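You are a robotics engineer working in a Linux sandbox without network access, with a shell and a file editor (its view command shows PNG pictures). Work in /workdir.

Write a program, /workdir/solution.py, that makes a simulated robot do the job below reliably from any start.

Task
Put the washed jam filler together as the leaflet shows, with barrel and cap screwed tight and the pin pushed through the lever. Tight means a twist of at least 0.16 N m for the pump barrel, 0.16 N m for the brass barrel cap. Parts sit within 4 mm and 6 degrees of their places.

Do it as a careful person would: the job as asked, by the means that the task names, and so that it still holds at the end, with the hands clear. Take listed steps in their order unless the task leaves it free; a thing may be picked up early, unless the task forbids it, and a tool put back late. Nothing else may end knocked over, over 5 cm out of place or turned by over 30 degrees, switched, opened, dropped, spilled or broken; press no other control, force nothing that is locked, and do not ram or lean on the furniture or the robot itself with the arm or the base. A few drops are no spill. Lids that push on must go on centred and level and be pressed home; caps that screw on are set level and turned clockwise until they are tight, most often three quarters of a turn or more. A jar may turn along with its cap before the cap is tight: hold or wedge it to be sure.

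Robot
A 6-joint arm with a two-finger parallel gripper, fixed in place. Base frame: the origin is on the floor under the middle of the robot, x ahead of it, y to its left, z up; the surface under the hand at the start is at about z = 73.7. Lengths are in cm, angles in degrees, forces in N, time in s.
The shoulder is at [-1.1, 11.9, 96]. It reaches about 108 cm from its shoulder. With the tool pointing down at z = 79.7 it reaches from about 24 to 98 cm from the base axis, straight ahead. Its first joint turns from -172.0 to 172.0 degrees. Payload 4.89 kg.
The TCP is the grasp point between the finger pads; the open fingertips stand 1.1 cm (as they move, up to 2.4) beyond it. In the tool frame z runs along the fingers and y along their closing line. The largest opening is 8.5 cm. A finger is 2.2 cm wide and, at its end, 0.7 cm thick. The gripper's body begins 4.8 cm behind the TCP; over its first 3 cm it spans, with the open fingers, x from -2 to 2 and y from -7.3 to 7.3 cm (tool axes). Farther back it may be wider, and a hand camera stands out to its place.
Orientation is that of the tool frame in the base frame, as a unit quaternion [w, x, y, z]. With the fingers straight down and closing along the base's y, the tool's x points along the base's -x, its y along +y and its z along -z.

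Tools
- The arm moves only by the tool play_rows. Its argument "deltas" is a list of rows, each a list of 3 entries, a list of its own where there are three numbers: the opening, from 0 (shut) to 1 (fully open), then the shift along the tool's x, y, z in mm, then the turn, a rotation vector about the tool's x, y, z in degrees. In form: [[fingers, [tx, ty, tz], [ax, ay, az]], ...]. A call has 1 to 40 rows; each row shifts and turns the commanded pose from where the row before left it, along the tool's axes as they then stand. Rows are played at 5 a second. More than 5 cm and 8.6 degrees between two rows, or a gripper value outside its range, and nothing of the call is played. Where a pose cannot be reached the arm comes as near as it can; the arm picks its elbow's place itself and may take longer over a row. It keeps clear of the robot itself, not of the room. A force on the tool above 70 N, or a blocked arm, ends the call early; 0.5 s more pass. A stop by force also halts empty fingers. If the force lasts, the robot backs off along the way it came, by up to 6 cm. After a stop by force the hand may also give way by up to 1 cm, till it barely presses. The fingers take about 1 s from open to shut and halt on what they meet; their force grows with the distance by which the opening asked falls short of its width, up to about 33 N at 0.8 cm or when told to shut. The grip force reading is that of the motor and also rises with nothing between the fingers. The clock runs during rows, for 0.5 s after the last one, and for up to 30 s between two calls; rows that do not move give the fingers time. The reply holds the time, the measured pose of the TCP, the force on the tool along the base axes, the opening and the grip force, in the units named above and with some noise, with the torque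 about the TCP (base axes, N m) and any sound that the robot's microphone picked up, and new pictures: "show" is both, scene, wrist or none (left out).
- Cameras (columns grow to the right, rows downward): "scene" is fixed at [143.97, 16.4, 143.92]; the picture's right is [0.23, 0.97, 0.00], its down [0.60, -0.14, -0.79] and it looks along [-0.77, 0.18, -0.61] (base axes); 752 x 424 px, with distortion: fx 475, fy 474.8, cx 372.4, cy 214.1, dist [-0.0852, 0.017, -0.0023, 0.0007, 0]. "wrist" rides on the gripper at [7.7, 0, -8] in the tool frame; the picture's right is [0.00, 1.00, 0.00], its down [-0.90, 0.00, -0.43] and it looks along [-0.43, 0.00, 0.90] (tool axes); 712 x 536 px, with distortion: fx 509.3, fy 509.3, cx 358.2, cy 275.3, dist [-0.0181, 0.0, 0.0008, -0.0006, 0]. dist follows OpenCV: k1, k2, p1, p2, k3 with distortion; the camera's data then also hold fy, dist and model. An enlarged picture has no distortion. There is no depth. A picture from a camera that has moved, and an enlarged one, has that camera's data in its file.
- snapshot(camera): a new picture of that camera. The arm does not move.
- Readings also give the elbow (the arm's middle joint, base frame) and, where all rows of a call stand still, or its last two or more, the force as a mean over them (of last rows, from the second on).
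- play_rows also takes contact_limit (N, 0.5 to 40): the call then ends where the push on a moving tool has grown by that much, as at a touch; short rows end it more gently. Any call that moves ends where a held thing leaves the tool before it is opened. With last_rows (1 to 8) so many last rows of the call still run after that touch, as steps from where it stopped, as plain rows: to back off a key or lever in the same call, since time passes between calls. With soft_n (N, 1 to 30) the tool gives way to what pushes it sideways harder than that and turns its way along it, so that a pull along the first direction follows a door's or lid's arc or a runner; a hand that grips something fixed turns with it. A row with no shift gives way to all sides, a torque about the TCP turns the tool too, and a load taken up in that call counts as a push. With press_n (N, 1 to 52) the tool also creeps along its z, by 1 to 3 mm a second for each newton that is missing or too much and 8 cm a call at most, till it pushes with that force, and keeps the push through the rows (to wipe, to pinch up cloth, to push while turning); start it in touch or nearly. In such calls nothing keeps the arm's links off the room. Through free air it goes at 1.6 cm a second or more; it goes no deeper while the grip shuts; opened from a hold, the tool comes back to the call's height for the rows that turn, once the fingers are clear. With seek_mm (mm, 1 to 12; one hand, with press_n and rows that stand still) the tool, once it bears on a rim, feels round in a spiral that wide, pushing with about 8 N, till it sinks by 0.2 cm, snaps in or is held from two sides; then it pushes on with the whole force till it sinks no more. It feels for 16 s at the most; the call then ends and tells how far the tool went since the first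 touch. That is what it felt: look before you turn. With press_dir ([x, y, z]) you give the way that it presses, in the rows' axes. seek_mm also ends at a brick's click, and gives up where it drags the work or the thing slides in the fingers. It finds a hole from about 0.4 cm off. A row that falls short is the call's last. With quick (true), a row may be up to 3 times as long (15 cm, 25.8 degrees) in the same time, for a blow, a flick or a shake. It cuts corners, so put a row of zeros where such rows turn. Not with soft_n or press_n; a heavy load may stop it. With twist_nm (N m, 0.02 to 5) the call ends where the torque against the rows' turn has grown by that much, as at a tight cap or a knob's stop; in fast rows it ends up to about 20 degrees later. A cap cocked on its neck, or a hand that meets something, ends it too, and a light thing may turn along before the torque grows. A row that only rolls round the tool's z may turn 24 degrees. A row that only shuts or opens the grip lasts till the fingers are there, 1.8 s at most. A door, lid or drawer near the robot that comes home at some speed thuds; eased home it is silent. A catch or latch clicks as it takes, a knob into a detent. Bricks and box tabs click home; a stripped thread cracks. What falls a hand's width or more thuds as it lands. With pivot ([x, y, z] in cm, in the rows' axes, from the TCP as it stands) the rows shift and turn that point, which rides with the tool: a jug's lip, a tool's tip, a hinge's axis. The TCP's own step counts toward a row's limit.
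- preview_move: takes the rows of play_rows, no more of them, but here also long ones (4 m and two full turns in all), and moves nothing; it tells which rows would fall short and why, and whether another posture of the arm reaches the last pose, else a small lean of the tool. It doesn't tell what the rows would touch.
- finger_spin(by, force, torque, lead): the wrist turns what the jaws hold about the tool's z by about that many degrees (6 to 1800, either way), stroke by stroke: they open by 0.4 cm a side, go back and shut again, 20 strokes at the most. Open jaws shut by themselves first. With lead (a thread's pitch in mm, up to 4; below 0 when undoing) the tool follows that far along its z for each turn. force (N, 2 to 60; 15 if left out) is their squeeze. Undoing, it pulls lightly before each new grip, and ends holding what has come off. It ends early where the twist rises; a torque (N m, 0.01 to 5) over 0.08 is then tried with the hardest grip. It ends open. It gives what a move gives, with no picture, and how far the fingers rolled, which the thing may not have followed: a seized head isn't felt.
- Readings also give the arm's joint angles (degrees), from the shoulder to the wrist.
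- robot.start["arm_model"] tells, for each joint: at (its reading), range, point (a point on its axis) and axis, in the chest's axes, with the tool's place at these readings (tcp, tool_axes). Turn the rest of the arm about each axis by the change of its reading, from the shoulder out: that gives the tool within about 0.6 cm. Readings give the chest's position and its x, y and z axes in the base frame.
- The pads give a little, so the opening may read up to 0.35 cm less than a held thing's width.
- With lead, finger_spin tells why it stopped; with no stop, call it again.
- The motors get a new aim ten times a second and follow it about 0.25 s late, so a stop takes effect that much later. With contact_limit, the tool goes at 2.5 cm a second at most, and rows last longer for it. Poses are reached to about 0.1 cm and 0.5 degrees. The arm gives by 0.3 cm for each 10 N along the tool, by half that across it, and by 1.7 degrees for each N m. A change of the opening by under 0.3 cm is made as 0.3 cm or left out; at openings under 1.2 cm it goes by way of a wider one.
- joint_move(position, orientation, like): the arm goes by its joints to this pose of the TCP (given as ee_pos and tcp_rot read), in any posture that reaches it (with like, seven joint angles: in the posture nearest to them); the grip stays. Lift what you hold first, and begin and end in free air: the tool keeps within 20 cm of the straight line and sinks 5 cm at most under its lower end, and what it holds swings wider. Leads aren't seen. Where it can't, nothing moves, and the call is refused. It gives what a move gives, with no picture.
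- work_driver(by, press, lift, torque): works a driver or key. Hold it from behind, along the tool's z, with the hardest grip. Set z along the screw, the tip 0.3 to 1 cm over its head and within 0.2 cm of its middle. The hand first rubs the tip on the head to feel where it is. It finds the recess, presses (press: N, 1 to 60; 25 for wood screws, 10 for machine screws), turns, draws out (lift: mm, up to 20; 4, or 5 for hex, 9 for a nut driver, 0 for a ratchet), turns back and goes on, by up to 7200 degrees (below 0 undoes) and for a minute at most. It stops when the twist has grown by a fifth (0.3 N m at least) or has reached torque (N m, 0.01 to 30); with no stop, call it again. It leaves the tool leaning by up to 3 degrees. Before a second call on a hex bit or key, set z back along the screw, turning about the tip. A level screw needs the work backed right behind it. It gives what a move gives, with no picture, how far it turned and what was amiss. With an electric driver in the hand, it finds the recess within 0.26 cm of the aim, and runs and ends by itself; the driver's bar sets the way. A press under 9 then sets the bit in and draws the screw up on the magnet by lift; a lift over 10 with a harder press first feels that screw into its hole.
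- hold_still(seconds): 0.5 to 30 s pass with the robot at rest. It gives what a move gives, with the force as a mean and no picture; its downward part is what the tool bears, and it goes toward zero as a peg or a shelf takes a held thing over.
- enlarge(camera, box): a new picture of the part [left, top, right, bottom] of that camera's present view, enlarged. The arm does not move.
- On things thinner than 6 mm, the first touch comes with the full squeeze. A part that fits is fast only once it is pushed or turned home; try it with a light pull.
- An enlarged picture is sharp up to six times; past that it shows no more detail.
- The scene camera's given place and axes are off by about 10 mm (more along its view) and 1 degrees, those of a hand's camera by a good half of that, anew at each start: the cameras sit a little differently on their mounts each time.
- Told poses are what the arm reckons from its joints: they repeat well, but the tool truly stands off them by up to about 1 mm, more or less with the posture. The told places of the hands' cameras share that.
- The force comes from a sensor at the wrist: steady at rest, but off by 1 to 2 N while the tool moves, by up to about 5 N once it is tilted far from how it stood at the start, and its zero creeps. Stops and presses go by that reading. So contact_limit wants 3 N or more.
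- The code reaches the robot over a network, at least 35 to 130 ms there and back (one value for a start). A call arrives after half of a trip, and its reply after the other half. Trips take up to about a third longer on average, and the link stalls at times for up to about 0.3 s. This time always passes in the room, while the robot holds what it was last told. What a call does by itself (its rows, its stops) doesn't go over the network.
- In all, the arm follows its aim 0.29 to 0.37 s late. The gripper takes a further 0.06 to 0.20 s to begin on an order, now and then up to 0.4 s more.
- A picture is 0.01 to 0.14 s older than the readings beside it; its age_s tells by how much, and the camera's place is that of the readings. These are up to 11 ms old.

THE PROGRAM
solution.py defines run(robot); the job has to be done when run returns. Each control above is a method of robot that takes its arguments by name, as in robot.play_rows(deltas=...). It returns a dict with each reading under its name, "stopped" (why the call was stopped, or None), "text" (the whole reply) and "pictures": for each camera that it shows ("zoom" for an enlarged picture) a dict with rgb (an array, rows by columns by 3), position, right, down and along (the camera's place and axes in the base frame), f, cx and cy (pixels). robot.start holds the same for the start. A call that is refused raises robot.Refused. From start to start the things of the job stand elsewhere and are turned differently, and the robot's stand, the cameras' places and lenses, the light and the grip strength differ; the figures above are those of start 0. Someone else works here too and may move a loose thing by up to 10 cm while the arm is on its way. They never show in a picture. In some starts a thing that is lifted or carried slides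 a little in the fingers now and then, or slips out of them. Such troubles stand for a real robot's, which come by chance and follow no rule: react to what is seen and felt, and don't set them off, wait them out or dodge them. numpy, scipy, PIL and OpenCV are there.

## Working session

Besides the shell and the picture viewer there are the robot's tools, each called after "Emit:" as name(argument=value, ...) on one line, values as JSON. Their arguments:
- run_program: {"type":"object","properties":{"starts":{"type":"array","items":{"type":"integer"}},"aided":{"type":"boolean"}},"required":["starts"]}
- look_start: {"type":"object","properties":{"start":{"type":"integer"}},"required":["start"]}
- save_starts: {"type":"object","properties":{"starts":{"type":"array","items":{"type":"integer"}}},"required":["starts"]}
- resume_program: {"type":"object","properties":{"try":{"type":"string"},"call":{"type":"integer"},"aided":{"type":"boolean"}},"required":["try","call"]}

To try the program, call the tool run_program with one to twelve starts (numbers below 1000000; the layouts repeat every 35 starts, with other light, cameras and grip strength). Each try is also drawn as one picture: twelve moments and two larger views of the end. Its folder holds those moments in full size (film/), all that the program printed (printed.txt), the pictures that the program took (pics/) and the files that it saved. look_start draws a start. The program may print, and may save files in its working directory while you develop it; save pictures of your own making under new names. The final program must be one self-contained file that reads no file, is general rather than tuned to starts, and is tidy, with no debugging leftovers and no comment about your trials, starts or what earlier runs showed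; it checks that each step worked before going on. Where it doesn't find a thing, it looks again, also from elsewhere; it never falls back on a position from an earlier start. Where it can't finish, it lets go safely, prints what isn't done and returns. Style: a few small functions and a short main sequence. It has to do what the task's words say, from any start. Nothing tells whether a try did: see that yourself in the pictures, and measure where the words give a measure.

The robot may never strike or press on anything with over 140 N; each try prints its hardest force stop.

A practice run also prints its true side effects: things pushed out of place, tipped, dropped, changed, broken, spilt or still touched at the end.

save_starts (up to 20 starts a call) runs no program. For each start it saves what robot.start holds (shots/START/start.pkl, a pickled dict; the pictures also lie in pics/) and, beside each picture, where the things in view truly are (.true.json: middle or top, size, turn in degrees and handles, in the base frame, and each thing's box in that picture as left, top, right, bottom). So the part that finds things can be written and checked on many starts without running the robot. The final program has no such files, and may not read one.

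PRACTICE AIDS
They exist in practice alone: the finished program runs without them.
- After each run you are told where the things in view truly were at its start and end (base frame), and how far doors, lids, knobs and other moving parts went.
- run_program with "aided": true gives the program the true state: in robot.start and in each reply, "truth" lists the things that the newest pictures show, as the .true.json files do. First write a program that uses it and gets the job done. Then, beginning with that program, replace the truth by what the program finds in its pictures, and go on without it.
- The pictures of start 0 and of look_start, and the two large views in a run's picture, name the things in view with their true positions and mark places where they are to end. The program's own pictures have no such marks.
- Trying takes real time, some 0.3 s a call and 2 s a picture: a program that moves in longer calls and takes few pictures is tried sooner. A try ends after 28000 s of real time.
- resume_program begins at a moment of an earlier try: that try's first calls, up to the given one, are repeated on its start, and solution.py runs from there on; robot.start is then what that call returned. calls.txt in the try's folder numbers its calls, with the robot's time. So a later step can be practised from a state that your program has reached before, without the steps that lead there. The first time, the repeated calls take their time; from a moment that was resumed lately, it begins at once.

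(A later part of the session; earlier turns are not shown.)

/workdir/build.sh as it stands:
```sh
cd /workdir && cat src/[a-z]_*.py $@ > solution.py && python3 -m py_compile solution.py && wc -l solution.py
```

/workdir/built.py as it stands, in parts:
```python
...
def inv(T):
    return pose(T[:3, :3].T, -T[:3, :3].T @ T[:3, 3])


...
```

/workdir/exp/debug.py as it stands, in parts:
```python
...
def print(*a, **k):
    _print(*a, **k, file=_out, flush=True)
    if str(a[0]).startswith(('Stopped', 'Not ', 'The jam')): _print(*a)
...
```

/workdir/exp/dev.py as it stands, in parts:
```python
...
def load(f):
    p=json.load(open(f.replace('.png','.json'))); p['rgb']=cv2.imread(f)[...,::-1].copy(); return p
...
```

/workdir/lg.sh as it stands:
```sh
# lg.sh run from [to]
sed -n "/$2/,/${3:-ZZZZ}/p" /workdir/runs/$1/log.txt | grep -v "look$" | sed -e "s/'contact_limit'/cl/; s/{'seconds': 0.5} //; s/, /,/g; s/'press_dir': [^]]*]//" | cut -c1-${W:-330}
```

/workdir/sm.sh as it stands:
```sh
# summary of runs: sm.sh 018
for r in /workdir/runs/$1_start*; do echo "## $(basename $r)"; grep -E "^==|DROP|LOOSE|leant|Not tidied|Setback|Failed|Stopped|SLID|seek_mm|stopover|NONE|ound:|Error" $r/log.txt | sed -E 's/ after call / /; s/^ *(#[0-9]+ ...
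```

View /workdir/v/a.png

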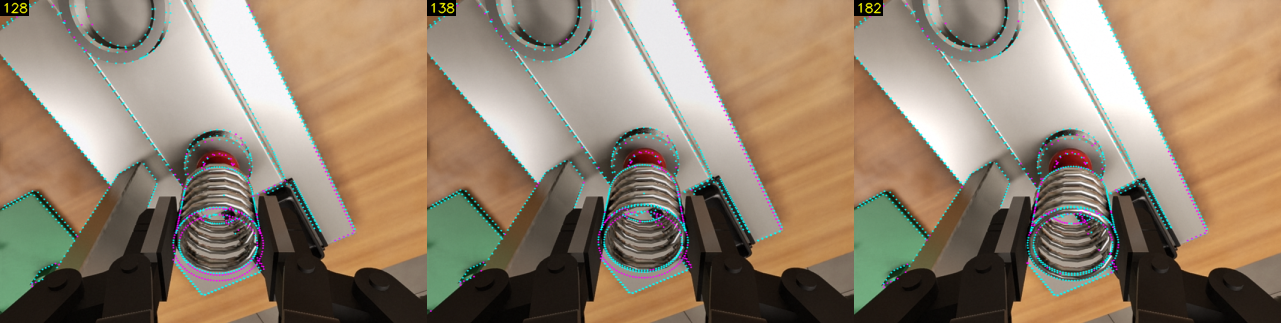

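Emit:
run_program(starts=[1021,1022,1023,1024,1025,1026,1027,1028])

```text
start 1021: the program ran to its end; ended at 1131 s after 484 calls; force stops 0; side effects: none; picture: runs/042_start1021/film.png
truly, at the start (base frame, cm): jam filler base middle [62.1, 36.5, 83.8], turned 131.0 degrees; black drip pan middle [39.9, 45.1, 75.6], turned 41.0 degrees; filling nozzle middle [84.9, 10.1, 76.4], turned 151.0 degrees; red valve middle [61.5, 51.3, 76.3], turned 112.0 degrees; pump spring middle [47.0, 65.5, 76.5], turned 62.0 degrees; white piston middle [52.6, 55.7, 77.5], turned 114.0 degrees; pump lever middle [74.6, 29.2, 75.7], turned -131.0 degrees; pivot pin middle [87.0, 33.1, 75.5], turned -134.0 degrees; jam hopper middle [48.3, 16.9, 80.7], turned -107.0 degrees; orange hopper lid middle [59.9, -0.7, 76.3], turned -72.0 degrees; pump barrel middle [33.6, 63.5, 77.1], turned 93.0 degrees; brass barrel cap middle [50.5, 42.6, 75.5], turned -137.0 degrees; green hopper stand middle [65.1, 15.8, 75.4], turned 131.0 degrees; jam filler leaflet middle [22.6, 38.1, 88.0], turned 136.0 degrees
truly, at the end (base frame, cm): jam filler base middle [62.1, 36.5, 83.8], turned 131.0 degrees; black drip pan middle [68.1, 44.5, 76.8], turned -49.0 degrees; filling nozzle middle [66.8, 43.3, 79.1], turned 133.0 degrees; white piston middle [60.5, 37.8, 88.3], turned 92.0 degrees; pump lever middle [60.6, 37.5, 91.8], turned 132.0 degrees; pivot pin middle [66.1, 32.7, 91.8], turned 131.0 degrees; jam hopper middle [53.3, 31.4, 86.7], turned -96.0 degrees; orange hopper lid middle [53.3, 31.4, 93.7], turned -33.0 degrees; pump barrel middle [60.5, 37.8, 84.2], turned -40.0 degrees; brass barrel cap middle [60.5, 37.8, 87.5], turned -108.0 degrees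; green hopper stand middle [65.1, 15.8, 75.4], turned 131.0 degrees; green drying rack middle [83.8, 20.3, 76.0], turned 131.0 degrees
The jam filler is put together.

start 1022: the program ran to its end; ended at 1103 s after 457 calls; force stops 0; side effects: none; picture: runs/042_start1022/film.png
truly, at the start (base frame, cm): jam filler base middle [22.6, 80.4, 83.2], turned 170.0 degrees; black drip pan middle [-15.0, 75.1, 75.0], turned -81.0 degrees; filling nozzle middle [40.5, 86.1, 75.2], turned 128.0 degrees; red valve middle [9.1, 93.5, 75.7], turned -141.0 degrees; pump spring middle [-1.1, 71.8, 75.9], turned 146.0 degrees; white piston middle [-14.0, 83.9, 76.9], turned -148.0 degrees; pump lever middle [57.2, 76.4, 75.6], turned 50.0 degrees; pivot pin middle [39.4, 73.8, 74.9], turned -29.0 degrees; jam hopper middle [38.8, 51.0, 80.1], turned 149.0 degrees; orange hopper lid middle [59.5, 59.8, 75.7], turned 55.0 degrees; pump barrel middle [22.6, 56.4, 76.5], turned 53.0 degrees; brass barrel cap middle [7.0, 75.2, 74.9], turned -10.0 degrees; jam filler leaflet middle [-7.8, 53.7, 87.3], turned 170.0 degrees
truly, at the end (base frame, cm): jam filler base middle [22.6, 80.4, 83.2], turned 170.0 degrees; black drip pan middle [22.3, 90.3, 76.2], turned -10.0 degrees; filling nozzle middle [22.0, 88.6, 78.5], turned 171.0 degrees; white piston middle [20.5, 80.4, 87.7], turned -174.0 degrees; pump lever middle [20.7, 80.3, 91.1], turned 170.0 degrees; pivot pin middle [28.1, 79.9, 91.1], turned 169.0 degrees; jam hopper middle [18.8, 70.9, 86.1], turned 172.0 degrees; orange hopper lid middle [18.8, 70.8, 93.0], turned 83.0 degrees; pump barrel middle [20.5, 80.4, 83.6], turned -113.0 degrees; brass barrel cap middle [20.5, 80.4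, 86.9], turned -28.0 degrees; green hopper stand middle [40.0, 64.5, 74.8], turned 175.0 degrees; green drying rack middle [51.4, 79.9, 75.4], turned 177.0 degrees
The jam filler is put together.

start 1023: the program ran to its end; ended at 1515 s after 617 calls; force stops 0; side effects: none; picture: runs/042_start1023/film.png
truly, at the start (base frame, cm): jam filler base middle [33.5, 65.5, 83.2], turned 180.0 degrees; black drip pan middle [8.0, 55.9, 75.0], turned 137.0 degrees; filling nozzle middle [53.0, 71.2, 75.2], turned -62.0 degrees; red valve middle [20.5, 62.5, 75.7], turned 60.0 degrees; pump spring middle [13.0, 70.8, 75.9], turned -23.0 degrees; white piston middle [0.4, 68.4, 76.9], turned -161.0 degrees; pump lever middle [76.2, 62.1, 75.4], turned -21.0 degrees; pivot pin middle [78.7, 75.1, 74.9], turned -62.0 degrees; jam hopper middle [40.7, 40.3, 80.1], turned -22.0 degrees; orange hopper lid middle [75.1, 47.9, 75.7], turned -172.0 degrees; pump barrel middle [-3.2, 57.3, 76.5], turned 146.0 degrees; brass barrel cap middle [19.9, 82.0, 74.9], turned -43.0 degrees; jam filler leaflet middle [4.2, 36.2, 87.3], turned 177.0 degrees
truly, at the end (base frame, cm): jam filler base middle [33.5, 65.5, 83.2], turned 180.0 degrees; black drip pan middle [31.6, 75.4, 76.2], turned -179.0 degrees; filling nozzle middle [31.5, 73.6, 78.5], turned 6.0 degrees; white piston middle [31.5, 65.2, 87.7], turned 179.0 degrees; pump lever middle [31.7, 65.3, 91.1], turned 179.0 degrees; pivot pin middle [39.0, 66.1, 91.1], turned -175.0 degrees; jam hopper middle [31.5, 55.6, 86.1], turned 2.0 degrees; orange hopper lid middle [31.5, 55.6, 93.0], turned -147.0 degrees; pump barrel middle [31.5, 65.2, 83.6], turned 168.0 degrees; brass barrel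 cap middle [31.5, 65.2, 86.9], turned -46.0 degrees; jam filler leaflet middle [4.0, 35.9, 87.3], turned 177.0 degrees
The jam filler is put together.

start 1024: the program ran to its end; ended at 1324 s after 570 calls; force stops 0; side effects: none; picture: runs/042_start1024/film.png
truly, at the start (base frame, cm): jam filler base middle [21.5, 77.7, 83.2], turned 178.0 degrees; black drip pan middle [-18.9, 81.4, 74.9], turned 70.0 degrees; filling nozzle middle [38.4, 83.6, 75.8], turned 118.0 degrees; red valve middle [6.9, 84.2, 75.6], turned 88.0 degrees; pump spring middle [-2.0, 86.4, 75.8], turned -85.0 degrees; white piston middle [4.2, 66.2, 76.9], turned -115.0 degrees; pump lever middle [50.3, 79.5, 75.0], turned -167.0 degrees; pivot pin middle [48.0, 84.5, 75.4], turned 82.0 degrees; jam hopper middle [37.3, 69.1, 80.5], turned -179.0 degrees; orange hopper lid middle [56.7, 61.2, 75.7], turned -121.0 degrees; pump barrel middle [5.1, 77.0, 76.5], turned 120.0 degrees; brass barrel cap middle [-4.9, 73.3, 74.9], turned 119.0 degrees
truly, at the end (base frame, cm): jam filler base middle [21.5, 77.7, 83.2], turned 178.0 degrees; black drip pan middle [19.9, 87.5, 76.1], turned -2.0 degrees; filling nozzle middle [19.8, 85.8, 78.5], turned 180.0 degrees; white piston middle [19.5, 77.4, 87.7], turned -123.0 degrees; pump lever middle [19.7, 77.6, 91.1], turned 176.0 degrees; pivot pin middle [27.0, 78.1, 91.1], turned 178.0 degrees; jam hopper middle [19.2, 68.0, 86.1], turned -166.0 degrees; orange hopper lid middle [19.1, 67.9, 93.0], turned -93.0 degrees; pump barrel middle [19.5, 77.5, 83.6], turned 142.0 degrees; brass barrel cap middle [19.5, 77.5, 86.9], turned 86.0 degrees; green hopper stand middle [37.3, 69.1, 74.7], turned -179.0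 degrees
The jam filler is put together.

start 1025: the program ran to its end; ended at 1789 s after 782 calls; force stops 0; side effects: jf barrel on the floor; picture: runs/042_start1025/film.png
truly, at the start (base frame, cm): jam filler base middle [59.1, 51.7, 83.9], turned -41.0 degrees; black drip pan middle [35.0, 57.7, 75.7], turned 50.0 degrees; filling nozzle middle [80.4, 47.0, 75.9], turned 56.0 degrees; red valve middle [38.7, 50.9, 76.4], turned 3.0 degrees; pump spring middle [47.0, 73.3, 76.6], turned -41.0 degrees; white piston middle [24.5, 54.6, 77.6], turned -162.0 degrees; pump lever middle [96.0, 22.0, 75.8], turned 23.0 degrees; pivot pin middle [75.7, 24.5, 75.6], turned 12.0 degrees; jam hopper middle [45.0, 23.7, 80.8], turned 83.0 degrees; orange hopper lid middle [73.7, 8.4, 76.4], turned 112.0 degrees; pump barrel middle [34.9, 75.4, 77.2], turned 60.0 degrees; brass barrel cap middle [43.3, 63.3, 75.6], turned -12.0 degrees; green hopper stand middle [52.4, 22.3, 75.5], turned 115.0 degrees
truly, at the end (base frame, cm): jam filler base middle [59.1, 51.7, 83.9], turned -41.0 degrees; black drip pan middle [54.3, 43.1, 76.9], turned -42.0 degrees; filling nozzle middle [55.3, 44.4, 79.2], turned -42.0 degrees; pump spring middle [60.9, 50.5, 83.8], turned -77.0 degrees; white piston middle [24.5, 54.6, 77.6], turned -162.0 degrees; pump lever middle [96.0, 22.0, 75.8], turned 23.0 degrees; pivot pin middle [75.7, 24.5, 75.6], turned 12.0 degrees; jam hopper middle [45.0, 23.7, 80.8], turned 83.0 degrees; orange hopper lid middle [73.7, 8.4, 76.4], turned 112.0 degrees; brass barrel cap middle [43.3, 63.3, 75.6], turned -12.0 degrees; green drying rack middle [85.5, 33.1, 76.1], turned 148.0 degrees
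Stopped: the barrel was not found.
Not fitted: barrel, piston, cap, lever, pin, hopper, lid.

start 1026: the program ran to its end; ended at 1258 s after 515 calls; force stops 0; side effects: none; picture: runs/042_start1026/film.png
truly, at the start (base frame, cm): jam filler base middle [23.7, 65.2, 83.8], turned -178.0 degrees; black drip pan middle [8.3, 60.7, 75.5], turned 56.0 degrees; filling nozzle middle [35.2, 67.5, 75.8], turned 174.0 degrees; red valve middle [0.8, 73.2, 76.2], turned 78.0 degrees; pump spring middle [7.7, 74.1, 76.4], turned -176.0 degrees; white piston middle [-3.4, 61.4, 77.5], turned 107.0 degrees; pump lever middle [56.3, 63.9, 75.6], turned 5.0 degrees; pivot pin middle [48.9, 82.9, 75.4], turned -74.0 degrees; jam hopper middle [35.6, 37.0, 80.6], turned -67.0 degrees; orange hopper lid middle [61.7, 39.9, 76.3], turned 161.0 degrees; pump barrel middle [-12.8, 51.9, 77.1], turned 133.0 degrees; brass barrel cap middle [-15.4, 76.1, 75.5], turned 6.0 degrees; jam filler leaflet middle [-5.2, 35.4, 87.9], turned 178.0 degrees
truly, at the end (base frame, cm): jam filler base middle [23.7, 65.2, 83.8], turned -178.0 degrees; black drip pan middle [21.3, 74.9, 76.7], turned 2.0 degrees; filling nozzle middle [21.3, 73.1, 79.0], turned -177.0 degrees; white piston middle [21.8, 64.8, 88.3], turned 87.0 degrees; pump lever middle [21.9, 64.9, 91.7], turned -178.0 degrees; pivot pin middle [29.2, 66.0, 91.7], turned -178.0 degrees; jam hopper middle [22.1, 55.2, 86.6], turned -43.0 degrees; orange hopper lid middle [22.1, 55.2, 93.6], turned -163.0 degrees; pump barrel middle [21.7, 64.8, 84.2], turned -41.0 degrees; brass barrel cap middle [21.7, 64.8, 87.5], turned -16.0 degrees; green hopper stand middle [41.6, 54.6, 75.3], turned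 -178.0 degrees; green drying rack middle [51.0, 72.9, 75.9], turned -175.0 degrees
The jam filler is put together.

start 1027: the program ran to its end; ended at 1372 s after 557 calls; force stops 0; side effects: none; picture: runs/042_start1027/film.png
truly, at the start (base frame, cm): jam filler base middle [34.7, 65.2, 84.0], turned 177.0 degrees; black drip pan middle [14.5, 58.2, 75.8], turned -1.0 degrees; filling nozzle middle [49.7, 75.2, 76.0], turned -10.0 degrees; red valve middle [9.8, 74.5, 76.5], turned -138.0 degrees; pump spring middle [5.7, 65.9, 76.7], turned -108.0 degrees; white piston middle [14.8, 85.0, 77.7], turned -19.0 degrees; pump lever middle [69.7, 78.1, 76.1], turned -156.0 degrees; pivot pin middle [55.4, 85.2, 75.7], turned 71.0 degrees; jam hopper middle [53.9, 41.8, 80.9], turned 84.0 degrees; orange hopper lid middle [77.7, 44.8, 76.5], turned 179.0 degrees; pump barrel middle [18.8, 72.7, 77.3], turned 156.0 degrees; brass barrel cap middle [7.5, 83.0, 75.7], turned -178.0 degrees; jam filler leaflet middle [7.8, 41.3, 88.1], turned 173.0 degrees
truly, at the end (base frame, cm): jam filler base middle [34.7, 65.2, 84.0], turned 177.0 degrees; black drip pan middle [33.3, 75.1, 77.0], turned -4.0 degrees; filling nozzle middle [33.1, 73.4, 79.3], turned 179.0 degrees; white piston middle [32.7, 65.0, 88.5], turned -27.0 degrees; pump lever middle [32.9, 65.0, 91.9], turned 176.0 degrees; pivot pin middle [40.2, 65.5, 91.9], turned 178.0 degrees; jam hopper middle [32.1, 55.6, 86.9], turned 108.0 degrees; orange hopper lid middle [32.1, 55.6, 93.8], turned -146.0 degrees; pump barrel middle [32.7, 65.0, 84.4], turned 178.0 degrees; brass barrel cap middle [32.7, 65.0, 87.7], turned 163.0 degrees; jam filler leaflet middle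 [7.7, 41.0, 88.1], turned 175.0 degrees
The jam filler is put together.

start 1028: the program ran to its end; ended at 1148 s after 477 calls; force stops 0; side effects: none; picture: runs/042_start1028/film.png
truly, at the start (base frame, cm): jam filler base middle [69.2, 33.6, 82.9], turned 133.0 degrees; black drip pan middle [57.6, 53.6, 74.7], turned -144.0 degrees; filling nozzle middle [75.2, 16.7, 74.9], turned 3.0 degrees; red valve middle [80.7, 47.7, 75.4], turned -2.0 degrees; pump spring middle [57.1, 44.7, 75.6], turned 52.0 degrees; white piston middle [55.3, 63.9, 76.6], turned 62.0 degrees; pump lever middle [102.7, 15.3, 75.1], turned -5.0 degrees; pivot pin middle [95.1, 3.9, 74.6], turned 86.0 degrees; jam hopper middle [66.4, -0.8, 79.8], turned -121.0 degrees; orange hopper lid middle [85.9, -4.2, 75.4], turned -149.0 degrees; pump barrel middle [41.0, 65.2, 76.2], turned 10.0 degrees; brass barrel cap middle [51.2, 38.1, 74.6], turned 134.0 degrees; jam filler leaflet middle [26.9, 35.2, 87.0], turned 141.0 degrees
truly, at the end (base frame, cm): jam filler base middle [69.2, 33.6, 82.9], turned 133.0 degrees; black drip pan middle [75.0, 41.6, 75.9], turned -47.0 degrees; filling nozzle middle [73.6, 40.6, 78.2], turned 135.0 degrees; white piston middle [67.5, 34.8, 87.4], turned 39.0 degrees; pump lever middle [67.7, 34.6, 90.8], turned 133.0 degrees; pivot pin middle [73.3, 29.9, 90.8], turned 134.0 degrees; jam hopper middle [60.6, 28.2, 85.8], turned -90.0 degrees; orange hopper lid middle [60.6, 28.2, 92.7], turned -123.0 degrees; pump barrel middle [67.6, 34.8, 83.3], turned -124.0 degrees; brass barrel cap middle [67.6, 34.8, 86.6], turned 126.0 degrees; green hopper stand middle [72.3, 11.5, 74.5], turned 146.0 degrees; green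 drying rack middle [89.3, 20.7, 75.1], turned 147.0 degrees
The jam filler is put together.
```

```bash
cd /workdir && cp -r src /tmp/src_042; ./sm.sh 042
```

```text
## 042_start1021
pan 41|the drip pan gone.|nozzle 86|valve 112|spring 137|barrel 162|stopover|piston 269|cap 294|lever 377|pin 405|hopper 431|lid 457|
## 042_start1022
pan 37|nozzle 63|valve 91|spring 116|barrel 141|stopover|piston 239|cap 264|lever 349|pin 377|hopper 404|lid 430|
## 042_start1023
pan 37|nozzle 62|the nozzle did not come up.|valve 121|spring 146|SLIP|barrel 205|stopover|piston 318|cap 343|the cap did not come up.|lever 455|pin 483|NONE|2x stopover|hopper 550|lid 576|
## 042_start1024
pan 37|nozzle 62|valve 90|spring 115|barrel 140|2x stopover|piston 265|cap 290|lever 378|pin 472|stopover|hopper 517|lid 543|
## 042_start1025
pan 37|the fingers missed the drip pan.|nozzle 86|valve 112|spring 137|barrel 162|2x stopover|SLIP|2x NONE|there is no way to grip the barrel.|2x the barrel was not found.|2x NONE|there is no way to grip the barrel.|the barrel was not found.|Stopped: the barrel was not found.|
## 042_start1026
pan 37|nozzle 62|valve 88|spring 113|barrel 138|stopover|piston 238|cap 263|lever 345|pin 397|stopover|the fingers missed the pin.|stopover|hopper 461|lid 487|
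## 042_start1027
pan 37|nozzle 62|valve 89|spring 114|barrel 139|stopover|piston 240|the piston gone.|cap 285|lever 366|NONE|2x stopover|pin 444|stopover|the fingers missed the pin.|hopper 490|lid 516|
## 042_start1028
pan 37|the drip pan gone.|nozzle 83|valve 110|spring 135|barrel 160|stopover|piston 259|cap 284|lever 370|pin 398|hopper 424|lid 450|
```

```bash
cd /workdir && W=210 ./lg.sh 042_start1025 "== barrel" | head -95
```

```text
== barrel after call 162
  #163 t387 play14  p[37.76,72.92,89.95] F[0.4,0.1,0.5] M[-0.02,0.06,0.0] g8.5/0.0 
  #165 t390 play15  p[31.96,73.11,89.95] F[0.4,0.0,0.4] M[-0.01,0.08,-0.01] g8.5/0.2 
 fit barrel 0.72 [34.89 75.45 77.32] z[ 0.49  0.87 -0.  ] [164,166]   [0.23] 1s
 plan 1.2s cost 0.0 open 6.9 tilt 0 q[ 60.  56.  61. 117.  90.  -1.] cost 0.4 open 6.9 tilt 0 q[ 60.  52.  69. 121.  90. 105.] [-0.71  0.    4.  ] stopover
  #167 t395 play3  p[31.97,73.11,89.94] F[0.72,0.09,0.14] M[-0.04,0.09,-0.01] g6.93/0.0 
  #168 t396 play4  p[35.15,75.79,83.1] F[0.1,-0.3,0.5] M[0.03,0.02,0.0] g6.93/0.1 
 fit barrel 0.90 [34.91 75.49 77.24] z[ 0.5   0.87 -0.  ] [169] True 
  #170 t400 play12 {cl: 5} p[35.08,75.97,78.06] F[0.5,-0.5,0.5] M[0.06,0.08,0.0] g6.93/0.3 
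 fit barrel 0.88 [34.89 75.47 77.33] z[ 0.49  0.87 -0.  ] [171] True 
  #172 t401 play3  p[35.09,75.98,77.99] F[0.34,-0.5,0.67] M[0.06,0.0,0.01] g4.87/29.0 
  #173 t404 play8 {cl: 15} p[35.13,76.0,81.04] F[0.3,-0.4,-3.2] M[0.07,0.04,-0.02] g4.87/28.3 
   held 1.04 [-0.03  0.07 -0.01] [ 0.   0.  -0.2] loose 0.89 [-0.03  0.07 -0.01] [ 0.   0.1 -0.3] 0.3s
  #175 t411 play31  p[33.38,73.39,80.95] F[0.6,0.2,-3.1] M[-0.04,0.08,-0.01] g4.87/28.7 
   held 1.10 [-0.    0.   -0.02] [ 0.   0.  -0.1] loose 0.95 [-0.    0.01 -0.02] [ 0.  -0.  -0.1] 0.3s
  #177 t413 play6 {cl: 4} p[33.34,73.54,78.46] F[0.6,-0.1,-3.3] M[-0.01,0.06,0.01] g4.87/28.2 
  #178 t415 play5 {cl: 4} p[33.4,73.43,77.99] F[0.5,0.0,-3.1] M[-0.03,0.06,0.0] g4.87/28.8 
  #179 t417 play3  p[33.4,73.43,77.98] F[0.38,-0.14,-0.32] M[0.02,0.06,-0.01] g6.93/0.0 
  #180 t419 play8  p[33.32,73.42,82.93] F[0.2,-0.3,-0.4] M[0.04,0.03,-0.02] g6.93/0.1 
  #181 t421 play5  p[29.52,75.07,90.08] F[0.4,-0.4,-0.6] M[0.06,0.03,-0.02] g6.93/0.0 
  #182 t422 play3  p[29.52,75.06,90.09] F[0.39,-0.46,-0.33] M[0.09,0.04,-0.01] g8.5/0.0 
  #184 t426 play15  p[32.34,70.13,90.11] F[0.6,0.2,0.2] M[-0.03,0.11,0.0] g8.5/0.1 
 fit barrel 0.78 [33.21 73.96 77.26] z[ 0.71 -0.7  -0.  ] [183,185]   [0.17] 1s
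 plan 0.6s cost 2.3 open 6.9 tilt 45 q[ 46.  52.  81. 135.  45.  91.] cost 1.8 open 6.9 tilt 45 q[ 53.  48. 101. 183.  59. -38.] [-0.51  0.    4.51] stopover
  #186 t430 play3  p[32.33,70.13,90.1] F[0.55,0.37,0.33] M[-0.08,0.1,0.0] g6.93/0.1 
  #187 t435 play20  p[36.48,70.76,81.26] F[3.0,1.4,1.5] M[-0.3,0.24,0.35] g6.93/0.1 
 fit barrel 0.85 [33.24 73.93 77.32] z[ 0.71 -0.71 -0.  ] [188] True 
  #189 t438 play11 {cl: 5} p[33.96,73.3,77.78] F[3.1,1.5,1.9] M[-0.33,0.21,0.35] g6.93/0.1 
 fit barrel 0.70 [33.22 73.92 77.3 ] z[ 0.71 -0.7   0.02] [190] True 
  #191 t440 play3  p[33.98,73.31,77.81] F[3.0,1.32,1.72] M[-0.19,0.31,0.31] g4.83/28.5 
  #192 t442 play8 {cl: 15} p[33.96,73.27,80.82] F[2.9,1.1,-2.1] M[-0.25,0.23,0.3] g4.83/28.5 
   held 1.03 [0.01 0.03 0.06] [-0.  -0.1  0. ] loose 0.86 [0.01 0.03 0.02] [-0.1 -1.   0.1] 0.3s
  #194 t448 play40  p[31.6,73.01,83.19] F[3.1,1.4,1.2] M[-0.28,0.33,0.34] g1.12/1.2 stopped in row 23: the held thing left the tool; the commanded pose is now the measured one
Setback: a move ended early (stopped in row 23: the held thing left the tool; the commanded pose is now the measured one).
  #195 t449 hold0 {'seconds': 1} p[31.61,73.01,83.22] F[3.09,1.15,1.32] M[-0.24,0.28,0.29] g0.0/23.0 heard: thud
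  #196 t451 play3  p[31.61,73.01,83.22] F[3.08,1.16,1.29] M[-0.24,0.32,0.32] g1.47/0.1 
  #197 t454 play9  p[24.52,62.47,104.27] F[0.6,0.3,-0.3] M[-0.03,0.1,0.0] g1.47/0.1 
  #198 t456 play3  p[24.53,62.48,104.25] F[0.92,0.36,-0.16] M[-0.05,0.15,0.0] g8.47/0.0 
  #200 t460 play15  p[21.21,81.68,104.18] F[0.2,-0.4,-0.3] M[0.06,0.02,-0.01] g8.47/0.1 
  #202 t466 play28  p[42.9,69.17,104.4] F[0.3,0.3,0.2] M[-0.07,0.03,0.0] g8.47/0.1 
 fit barrel 0.23 [55.37 57.49 78.8 ] z[ 0.24 -0.13 -0.96] [199,201,203]   [np.float64(0.18),np.float64(0.05)] 4s
  #204 t474 play17  p[49.31,43.59,111.02] F[0.8,-0.2,-0.3] M[0.03,0.12,0.01] g8.47/0.0 
  #206 t478 play15  p[52.69,62.79,110.92] F[0.0,-0.1,-0.5] M[0.01,-0.02,0.0] g8.47/0.0 
  #208 t485 play28  p[68.76,43.44,111.0] F[0.7,0.5,0.3] M[-0.1,0.11,0.01] g8.47/0.0 
 fit barrel 0.21 [62.08 52.35 80.57] z[ 0.23  0.66 -0.71] [205,207,209] sifted  [np.float64(0.1)] 10s
  #210 t497 play8  p[59.17,57.51,91.56] F[0.9,0.1,0.1] M[-0.02,0.11,0.0] g8.47/0.1 
  #212 t503 play24  p[51.1,53.92,90.8] F[1.3,0.4,-0.2] M[-0.04,0.19,0.02] g8.47/0.1 
 fit barrel 0.43 [69.29 52.17 77.32] z[-0.01 -1.   -0.  ] [211,213]   [np.float64(0.14),np.float64(0.1)] 4s
  #214 t510 play12  p[66.39,49.7,89.99] F[0.4,0.1,0.0] M[-0.02,0.07,0.0] g8.47/0.1 
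  #216 t514 play15  p[67.39,55.51,90.06] F[0.4,-0.4,-0.1] M[0.05,0.05,-0.01] g8.47/0.0 
  #218 t521 play28  p[72.13,49.6,90.1] F[0.4,0.7,0.4] M[-0.12,0.07,0.0] g8.47/0.1 
 fit barrel 0.23 [86.53 46.14 78.26] z[-0.87  0.44 -0.21] [215,217,219]   [np.float64(0.13),np.float64(0.13)] 4s
  #220 t527 play4  p[63.96,49.05,93.3] F[1.1,0.3,-0.2] M[-0.03,0.17,0.01] g8.47/0.0 
  #222 t531 play16  p[56.23,50.28,97.27] F[0.8,0.4,-0.3] M[-0.06,0.11,-0.02] g8.47/0.0 
 fit barrel 0.33 [61.95 52.56 80.57] z[-0.38 -0.72  0.58] [221,223]   [np.float64(0.21),np.float64(0.12)] 3s
  #224 t536 play2  p[56.06,50.42,97.18] F[0.6,-0.1,0.5] M[0.02,0.09,-0.01] g8.47/0.1 
  #226 t540 play16  p[63.81,49.24,93.31] F[0.8,0.1,0.8] M[-0.04,0.12,0.01] g8.47/0.0 
  #228 t543 play12  p[67.19,54.42,92.67] F[0.5,-0.7,0.5] M[0.08,0.05,-0.04] g8.47/0.1 
 fit barrel 0.34 [62.54 52.2  80.78] z[ 0.36  0.67 -0.65] [225,227,229]   [np.float64(0.22),np.float64(0.13)] 4s
  #230 t550 play8  p[65.09,45.81,108.17] F[0.7,-0.4,-0.5] M[0.05,0.1,-0.02] g8.47/0.0 
  #232 t552 play7  p[78.95,29.67,108.18] F[0.2,-0.2,-0.4] M[0.02,0.03,-0.03] g8.47/0.2 
  #234 t555 play10  p[87.41,12.89,107.14] F[0.5,-0.1,0.4] M[0.0,0.07,-0.01] g8.47/0.2 
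  #236 t558 play10  p[69.52,-0.15,108.0] F[0.5,-0.2,0.5] M[0.02,0.08,0.0] g8.47/0.1 
  #238 t560 play7  p[53.0,12.88,108.11] F[0.8,-0.1,0.6] M[0.01,0.11,-0.01] g8.47/0.0 
  #240 t563 play7  p[36.76,23.78,108.12] F[0.7,0.1,0.4] M[-0.01,0.1,-0.02] g8.47/0.1 
  #242 t565 play6  p[24.93,38.13,108.54] F[0.1,-0.3,0.3] M[0.04,0.02,-0.03] g8.47/0.1 
  #244 t567 play7  p[8.17,45.88,108.13] F[0.5,-0.1,-0.2] M[0.01,0.07,-0.03] g8.47/0.0 
  #246 t570 play9  p[23.67,68.69,108.07] F[0.1,-0.7,0.2] M[0.08,0.0,-0.03] g8.47/0.0 
  #248 t572 play6  p[38.57,57.07,108.19] F[-0.4,0.0,-0.1] M[-0.02,-0.04,-0.01] g8.47/0.1 
 fit barrel 0.18 [88.17 -8.02 78.82] z[ 0.1   0.19 -0.98] [231,233,235,237,239,241,243,245,247,249]   [np.float64(0.12),np.float64(0.1)] 5s
  #250 t583 play24  p[84.64,-6.52,91.37] F[0.0,-0.1,-0.2] M[0.02,0.01,-0.01] g8.47/0.1 
  #252 t587 play15  p[87.46,-11.79,91.52] F[1.0,0.3,0.0] M[-0.05,0.15,0.0] g8.47/0.1 
 fit barrel 0.21 [99.57  6.58 78.97] z[-0.78  0.62  0.08] [251,253]   [np.float64(0.13),np.float64(0.07)] 2s
  #254 t591 play7  p[96.63,4.13,91.74] F[1.1,-0.3,0.1] M[0.04,0.14,0.01] g8.47/0.0 
  #256 t595 play12  p[95.38,10.16,91.03] F[0.1,-0.8,-0.7] M[0.11,-0.03,0.0] g8.47/0.1 
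  #258 t598 play15  p[98.28,5.45,92.18] F[1.6,0.2,0.0] M[-0.02,0.23,0.02] g8.47/0.1 
 fit barrel 0.22 [109.71  21.55  77.53] z[-0.75  0.62 -0.21] [255,257,259]   [np.float64(0.16),np.float64(0.15)] 2s
  #260 t604 play15  p[81.25,31.38,105.2] F[0.4,-0.4,-0.1] M[0.05,0.04,-0.02] g8.47/0.1 
  #262 t607 play10  p[61.46,4.94,105.16] F[0.6,-0.1,-0.1] M[0.02,0.09,-0.01] g8.47/0.0 
  #264 t610 play6  p[44.02,12.92,105.27] F[1.0,-0.4,0.0] M[0.06,0.13,-0.01] g8.47/0.1 
  #266 t612 play6  p[28.42,20.75,105.27] F[0.9,0.0,0.3] M[0.02,0.11,-0.02] g8.47/0.0 
  #268 t614 play9  p[22.36,19.61,112.71] F[1.3,0.3,0.6] M[-0.04,0.2,0.0] g8.47/0.1 
  #270 t623 play36  p[23.34,46.6,105.15] F[0.6,0.2,0.6] M[-0.04,0.08,0.01] g8.47/0.0 
  #272 t626 play7  p[33.9,60.95,105.2] F[1.0,-0.3,0.6] M[0.02,0.15,0.01] g8.47/0.0 
  #274 t628 play7  p[40.43,46.18,105.37] F[1.6,0.0,0.2] M[-0.01,0.25,0.02] g8.47/0.1 
  #276 t630 play6  p[52.19,34.99,105.3] F[0.8,0.4,0.2] M[-0.07,0.13,0.0] g8.47/0.0 
  #278 t632 play6  p[64.82,25.37,105.26] F[1.0,0.1,0.3] M[-0.03,0.15,-0.01] g8.47/0.2 
 fit barrel 0.23 [79.68 47.49 78.33] z[0.02 0.14 0.99] [261,263,265,267,269,271,273,275,277,279]   [np.float64(0.18),np.float64(0.18)] 6s
  #280 t640 play9  p[76.11,46.38,91.15] F[0.6,-0.3,0.4] M[0.03,0.08,0.0] g8.47/0.0 
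  #282 t644 play15  p[81.52,44.06,91.04] F[1.0,0.4,0.8] M[-0.09,0.15,0.0] g8.47/0.1 
 fit barrel 0.40 [69.29 55.98 77.89] z[-0.76  0.63  0.17] [281,283]   [np.float64(0.15),np.float64(0.15)] 3s
  #284 t650 play5  p[71.24,52.74,90.63] F[0.9,-0.1,0.5] M[0.01,0.13,0.0] g8.47/0.1 
  #286 t654 play15  p[65.68,54.76,90.54] F[1.0,-0.4,0.2] M[0.07,0.14,0.01] g8.47/0.1 
  #288 t658 play15  p[68.67,59.71,90.68] F[0.2,-0.9,0.4] M[0.12,0.02,-0.01] g8.47/0.2 
 fit barrel 0.28 [70.02 57.39 77.66] z[ 0.66  0.73 -0.18] [285,287,289]   [np.float64(0.21),np.float64(0.15)] 5s
```

View /workdir/runs/042_start1025/film.png

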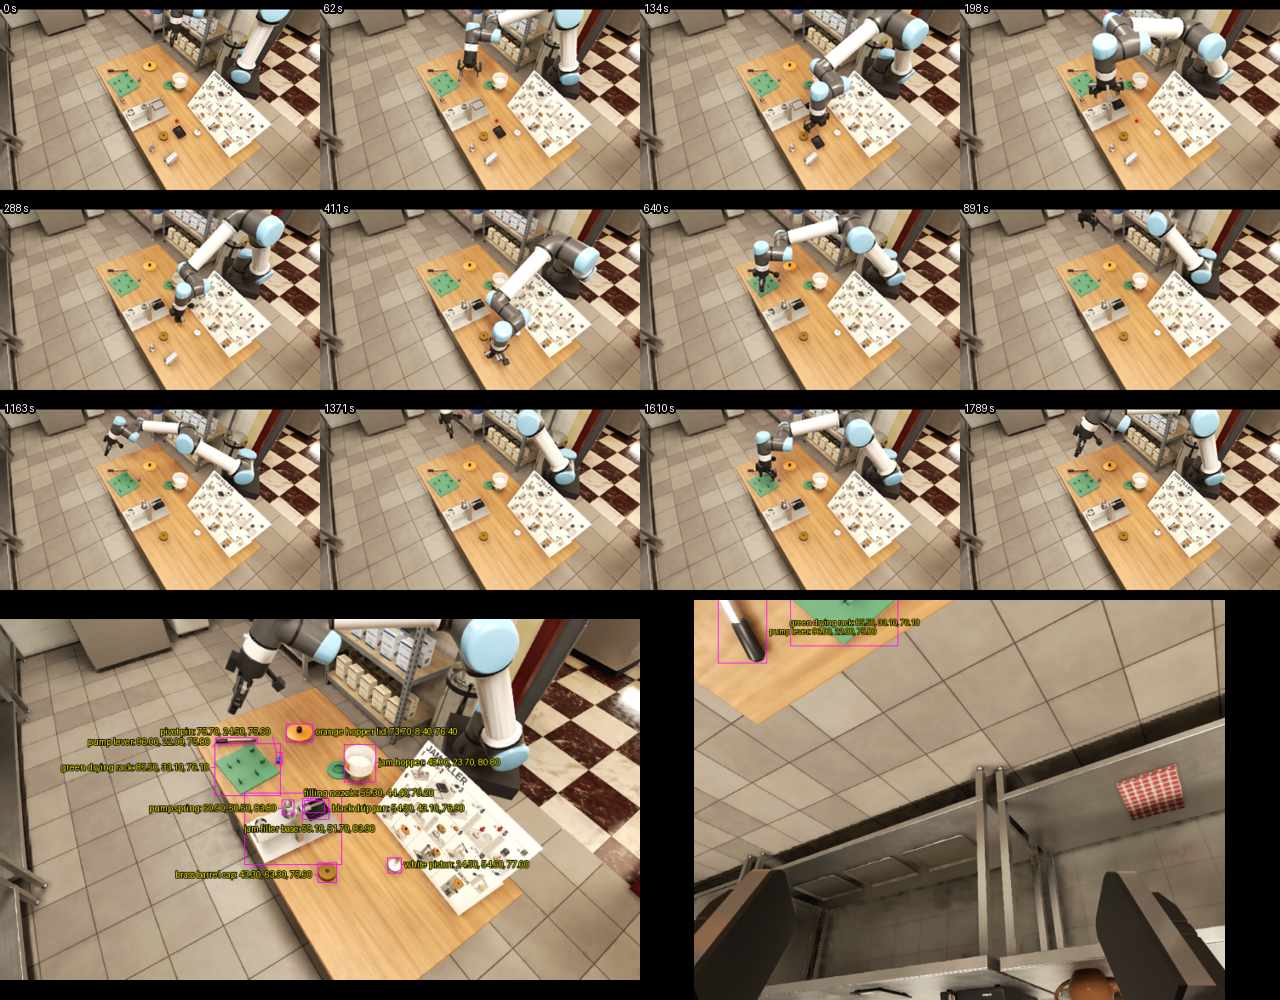

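```bash
cd /workdir && cat exp/slips.py; python3 exp/slips.py | cut -c1-200; cat exp/resume.py; grep -n "" runs/042_start1025/calls.txt | sed -n 190,200p | cut -c1-200
```

```text
import glob,re,numpy as np,sys,os
for f in sorted(glob.glob('runs/*/log.txt')):
    if f.split('/')[1][:3]<(sys.argv[1] if len(sys.argv)>1 else '000'): continue
    if 'DROP' in open(f).read(): continue
    L=open(f).read().split('\n'); part=None
    for i,l in enumerate(L):
        if l.startswith('=='): part=l.split()[1]
        if 'held thing left' in l and l.startswith('  #'):
            p=np.array(re.search(r' p\[([^\]]*)\]',l).group(1).split(','),float); row=re.search(r'row (\d+)',l).group(1); n=re.search(r'play(\d+)',l).group(1)
            end=None
            for m in L[i+1:]:
                if m.startswith(' fit '+str(part)) and float(m.split()[2])>.55:
                    g=re.findall(r'\[([^\]]*)\]',m); end=np.array(g[0].split(),float),g[1]; break
                if m.startswith('=='): break
            print(f.split('/')[1],part,f'row {row}/{n}','z',round(p[2]-74,1),'went',end and round(float(np.linalg.norm(end[0][:2]-p[:2])),1),end and end[1])
018_start14 pan row 1/8 z 6.0 went None None
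018_start5 spring row 8/8 z 6.3 went 0.1 -0.   -0.01  1.  
018_start5 lever row 6/32 z 13.2 went 6.4  0.58 -0.81 -0.03
020_start37 nozzle row 5/8 z 4.6 went 0.8 -1.    0.06 -0.  
020_start37 lid row 8/24 z 17.0 went 4.7  0. -0.  1.
020_start45 barrel row 8/8 z 8.2 went 2.8 1. 0. 0.
020_start53 nozzle row 6/8 z 6.1 went 1.3  0.97 -0.26  0.02
020_start53 lid row 8/8 z 7.5 went 0.7 -0. -0.  1.
023_start20 pan row 8/8 z 6.0 went 0.2 -0.01  0.01  1.  
023_start20 pin row 13/21 z 31.5 went 13.6 -0.36 -0.93  0.02
023_start21 pin row 6/7 z 3.8 went 4.1  0.99 -0.14 -0.01
025_start46 nozzle row 5/40 z 8.6 went 15.9  0.42  0.91 -0.01
025_start46 lid row 8/8 z 6.4 went 0.6 0. 0. 1.
033_start391 barrel row 7/20 z 17.1 went 6.4  0.01 -0.01  1.  
033_start394 barrel row 7/25 z 7.9 went 3.3 -0.15  0.99 -0.01
033_start394 barrel row 28/34 z 13.5 went 7.5  0. -0.  1.
033_start468 pan row 1/3 z 2.8 went None None
033_start468 lever row 5/30 z 11.8 went 5.4  1.   -0.06 -0.01
036_start132 None row 4/8 z 4.5 went None None
037_start46 cap row 8/8 z 4.9 went 0.0 -0.   -0.01  1.  
037_start46 cap row 6/8 z 4.3 went 0.0  0. -0.  1.
037_start46 pin row 6/28 z 9.8 went 7.8 -0.01  1.    0.01
037_start468 barrel row 8/8 z 10.2 went 0.0 0.   0.01 1.  
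037_start482 cap row 4/18 z 9.0 went 7.6 -0.01  0.    1.  
038_start30 pan row 20/40 z 46.0 went 1.2 0.01 0.01 1.  
038_start33 barrel row 23/30 z 17.7 went None None
038_start34 pan row 10/40 z 24.2 went 0.3 -0.01  0.02  1.  
038_start34 barrel row 4/14 z 16.3 went 4.4 -0.    0.01  1.  
039_start1015 pin row 37/40 z 18.5 went 12.2 -0.8  -0.49 -0.36
039_start1018 piston row 8/8 z 8.2 went 0.1  0.   -0.01  1.  
039_start1018 piston row 6/18 z 15.5 went 0.8  0. -0.  1.
039_start1018 lever row 18/35 z 24.4 went 3.2 -0.93 -0.36  0.04
042_start1023 nozzle row 8/8 z 5.9 went 1.5 -0.82 -0.57 -0.01
042_start1023 spring row 12/16 z 13.9 went 14.1  0.81 -0.59 -0.02
042_start1023 cap row 7/8 z 5.2 went 0.1 -0.01  0.    1.  
042_start1025 barrel row 23/40 z 9.2 went None None
# python3 exp/resume.py run part  -> exp/state.py
import pickle,sys,numpy as np
M=pickle.load(open(f'runs/{sys.argv[1]}/mark.pkl','rb'))[sys.argv[2]]
L=lambda T: np.round(T,5).tolist()
open('exp/state.py','w').write(f'''

STATE = {dict(camera=L(M['camera']),bodies={k:L(v) for k,v in M['bodies'].items()},part=sys.argv[2])}
def _survey(b):
    b.camera.T = np.array(STATE['camera'])
    for k, T in STATE['bodies'].items(): b.bodies[G[k]] = Body(G[k].shape, np.array(T), G[k].doubt)
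    for p in ORDER[:ORDER.index(G[STATE['part']])]: b.join(p)
Bench.survey = _survey
_run2 = run
def run(robot):
    robot.start = robot.play_rows(deltas=[[robot.start['finger_gap'] / 8.6, [0, 0, 0], [0, 0, 0]]], show='both')
    _run2(robot)
''')
print('call',M['n'])
190:190 437.8 s enlarge
191:191 439.8 s play_rows
192:192 442.1 s play_rows
193:193 442.1 s enlarge
194:194 447.7 s play_rows
195:195 449.3 s hold_still
196:196 451.0 s play_rows
197:197 453.6 s play_rows
198:198 455.9 s play_rows
199:199 456.0 s enlarge
200:200 459.9 s play_rows
```

```bash
cd /workdir && cat > exp/x_roll.py <<'E'

def _run(robot):
    for k in range(24):
        r = robot.snapshot(camera='scene')
        t = [t for t in r['truth'] if t['name'] == 'pump barrel']
        print('ROLL', r.get('time_s'), t and (t[0]['centre'], t[0].get('turn')), r['text'][-60:].replace('\n', ' ') if k == 0 else '')
        if k > 5: robot.hold_still(seconds=0.5)
E
./build.sh exp/debug.py exp/x_roll.py
```

```text
2019 solution.py
```

Emit:
resume_program(try="042_start1025", call=194, aided=true)

```text
start 1025: the program ran to its end; ended at 469 s after 42 calls; force stops 0; side effects: jf barrel on the floor; picture: runs/043_start1025/film.png
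truly, at the start (base frame, cm): jam filler base middle [59.1, 51.7, 83.9], turned -41.0 degrees; black drip pan middle [35.0, 57.7, 75.7], turned 50.0 degrees; filling nozzle middle [80.4, 47.0, 75.9], turned 56.0 degrees; red valve middle [38.7, 50.9, 76.4], turned 3.0 degrees; pump spring middle [47.0, 73.3, 76.6], turned -41.0 degrees; white piston middle [24.5, 54.6, 77.6], turned -162.0 degrees; pump lever middle [96.0, 22.0, 75.8], turned 23.0 degrees; pivot pin middle [75.7, 24.5, 75.6], turned 12.0 degrees; jam hopper middle [45.0, 23.7, 80.8], turned 83.0 degrees; orange hopper lid middle [73.7, 8.4, 76.4], turned 112.0 degrees; pump barrel middle [34.9, 75.4, 77.2], turned 60.0 degrees; brass barrel cap middle [43.3, 63.3, 75.6], turned -12.0 degrees; green hopper stand middle [52.4, 22.3, 75.5], turned 115.0 degrees
truly, at the end (base frame, cm): jam filler base middle [59.1, 51.7, 83.9], turned -41.0 degrees; black drip pan middle [54.3, 43.1, 76.9], turned -42.0 degrees; filling nozzle middle [55.3, 44.4, 79.2], turned -42.0 degrees; pump spring middle [60.9, 50.5, 83.8], turned -77.0 degrees; white piston middle [24.5, 54.6, 77.6], turned -162.0 degrees; pump lever middle [96.0, 22.0, 75.8], turned 23.0 degrees; pivot pin middle [75.7, 24.5, 75.6], turned 12.0 degrees; jam hopper middle [45.0, 23.7, 80.8], turned 83.0 degrees; orange hopper lid middle [73.7, 8.4, 76.4], turned 112.0 degrees; brass barrel cap middle [43.3, 63.3, 75.6], turned -12.0 degrees; jam filler leaflet middle [13.2, 42.6, 88.1], turned 139.0 degrees
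```

```bash
cd /workdir && grep "ROLL\|Error\|heard" runs/043_start1025/log.txt | cut -c1-200; python3 -c "
import pickle,numpy as np
np.set_printoptions(precision=2,suppress=True)
M=pickle.load(open('runs/042_start1025/mark.pkl','rb'))['barrel']
T=M['bodies']['table']; print(T)
for k,B in M['bodies'].items(): print(k,(np.linalg.inv(T)@B)[:3,3])"
```

```text
ROLL None ([37.9, 90.8, 73.0], None) taken
ROLL None ([39.2, 92.3, 61.4], None) 
ROLL None ([40.3, 93.7, 44.4], None) 
ROLL None ([41.5, 95.1, 21.2], None) 
ROLL None ([44.8, 93.9, 8.1], None) 
ROLL None [] 
ROLL None ([56.6, 85.6, 21.9], None) 
ROLL None ([63.5, 101.1, 3.3], None) 
ROLL None [] 
ROLL None [] 
ROLL None [] 
ROLL None [] 
ROLL None [] 
ROLL None [] 
ROLL None [] 
ROLL None [] 
ROLL None [] 
ROLL None [] 
ROLL None [] 
ROLL None [] 
ROLL None [] 
ROLL None [] 
ROLL None [] 
ROLL None [] 
[[-0.79 -0.62  0.   50.97]
 [ 0.62 -0.79  0.   36.8 ]
 [-0.    0.    1.   74.94]
 [ 0.    0.    0.    1.  ]]
table [ 0.  0. -0.]
base [  0.78 -16.97   0.  ]
leaflet [33.29 18.51 -0.25]
rack [-29.48 -18.41   0.07]
hopper [-3.4  13.93 -0.12]
stand [-10.09  10.5   -0.09]
lid [-35.47   8.18   0.06]
cap [ 22.44 -16.15  -0.1 ]
lever [-41.04  -9.75   0.83]
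pin [-29.19  -3.9    0.85]
piston [31.8   2.31  0.02]
barrel [ 36.   -17.04   2.34]
```

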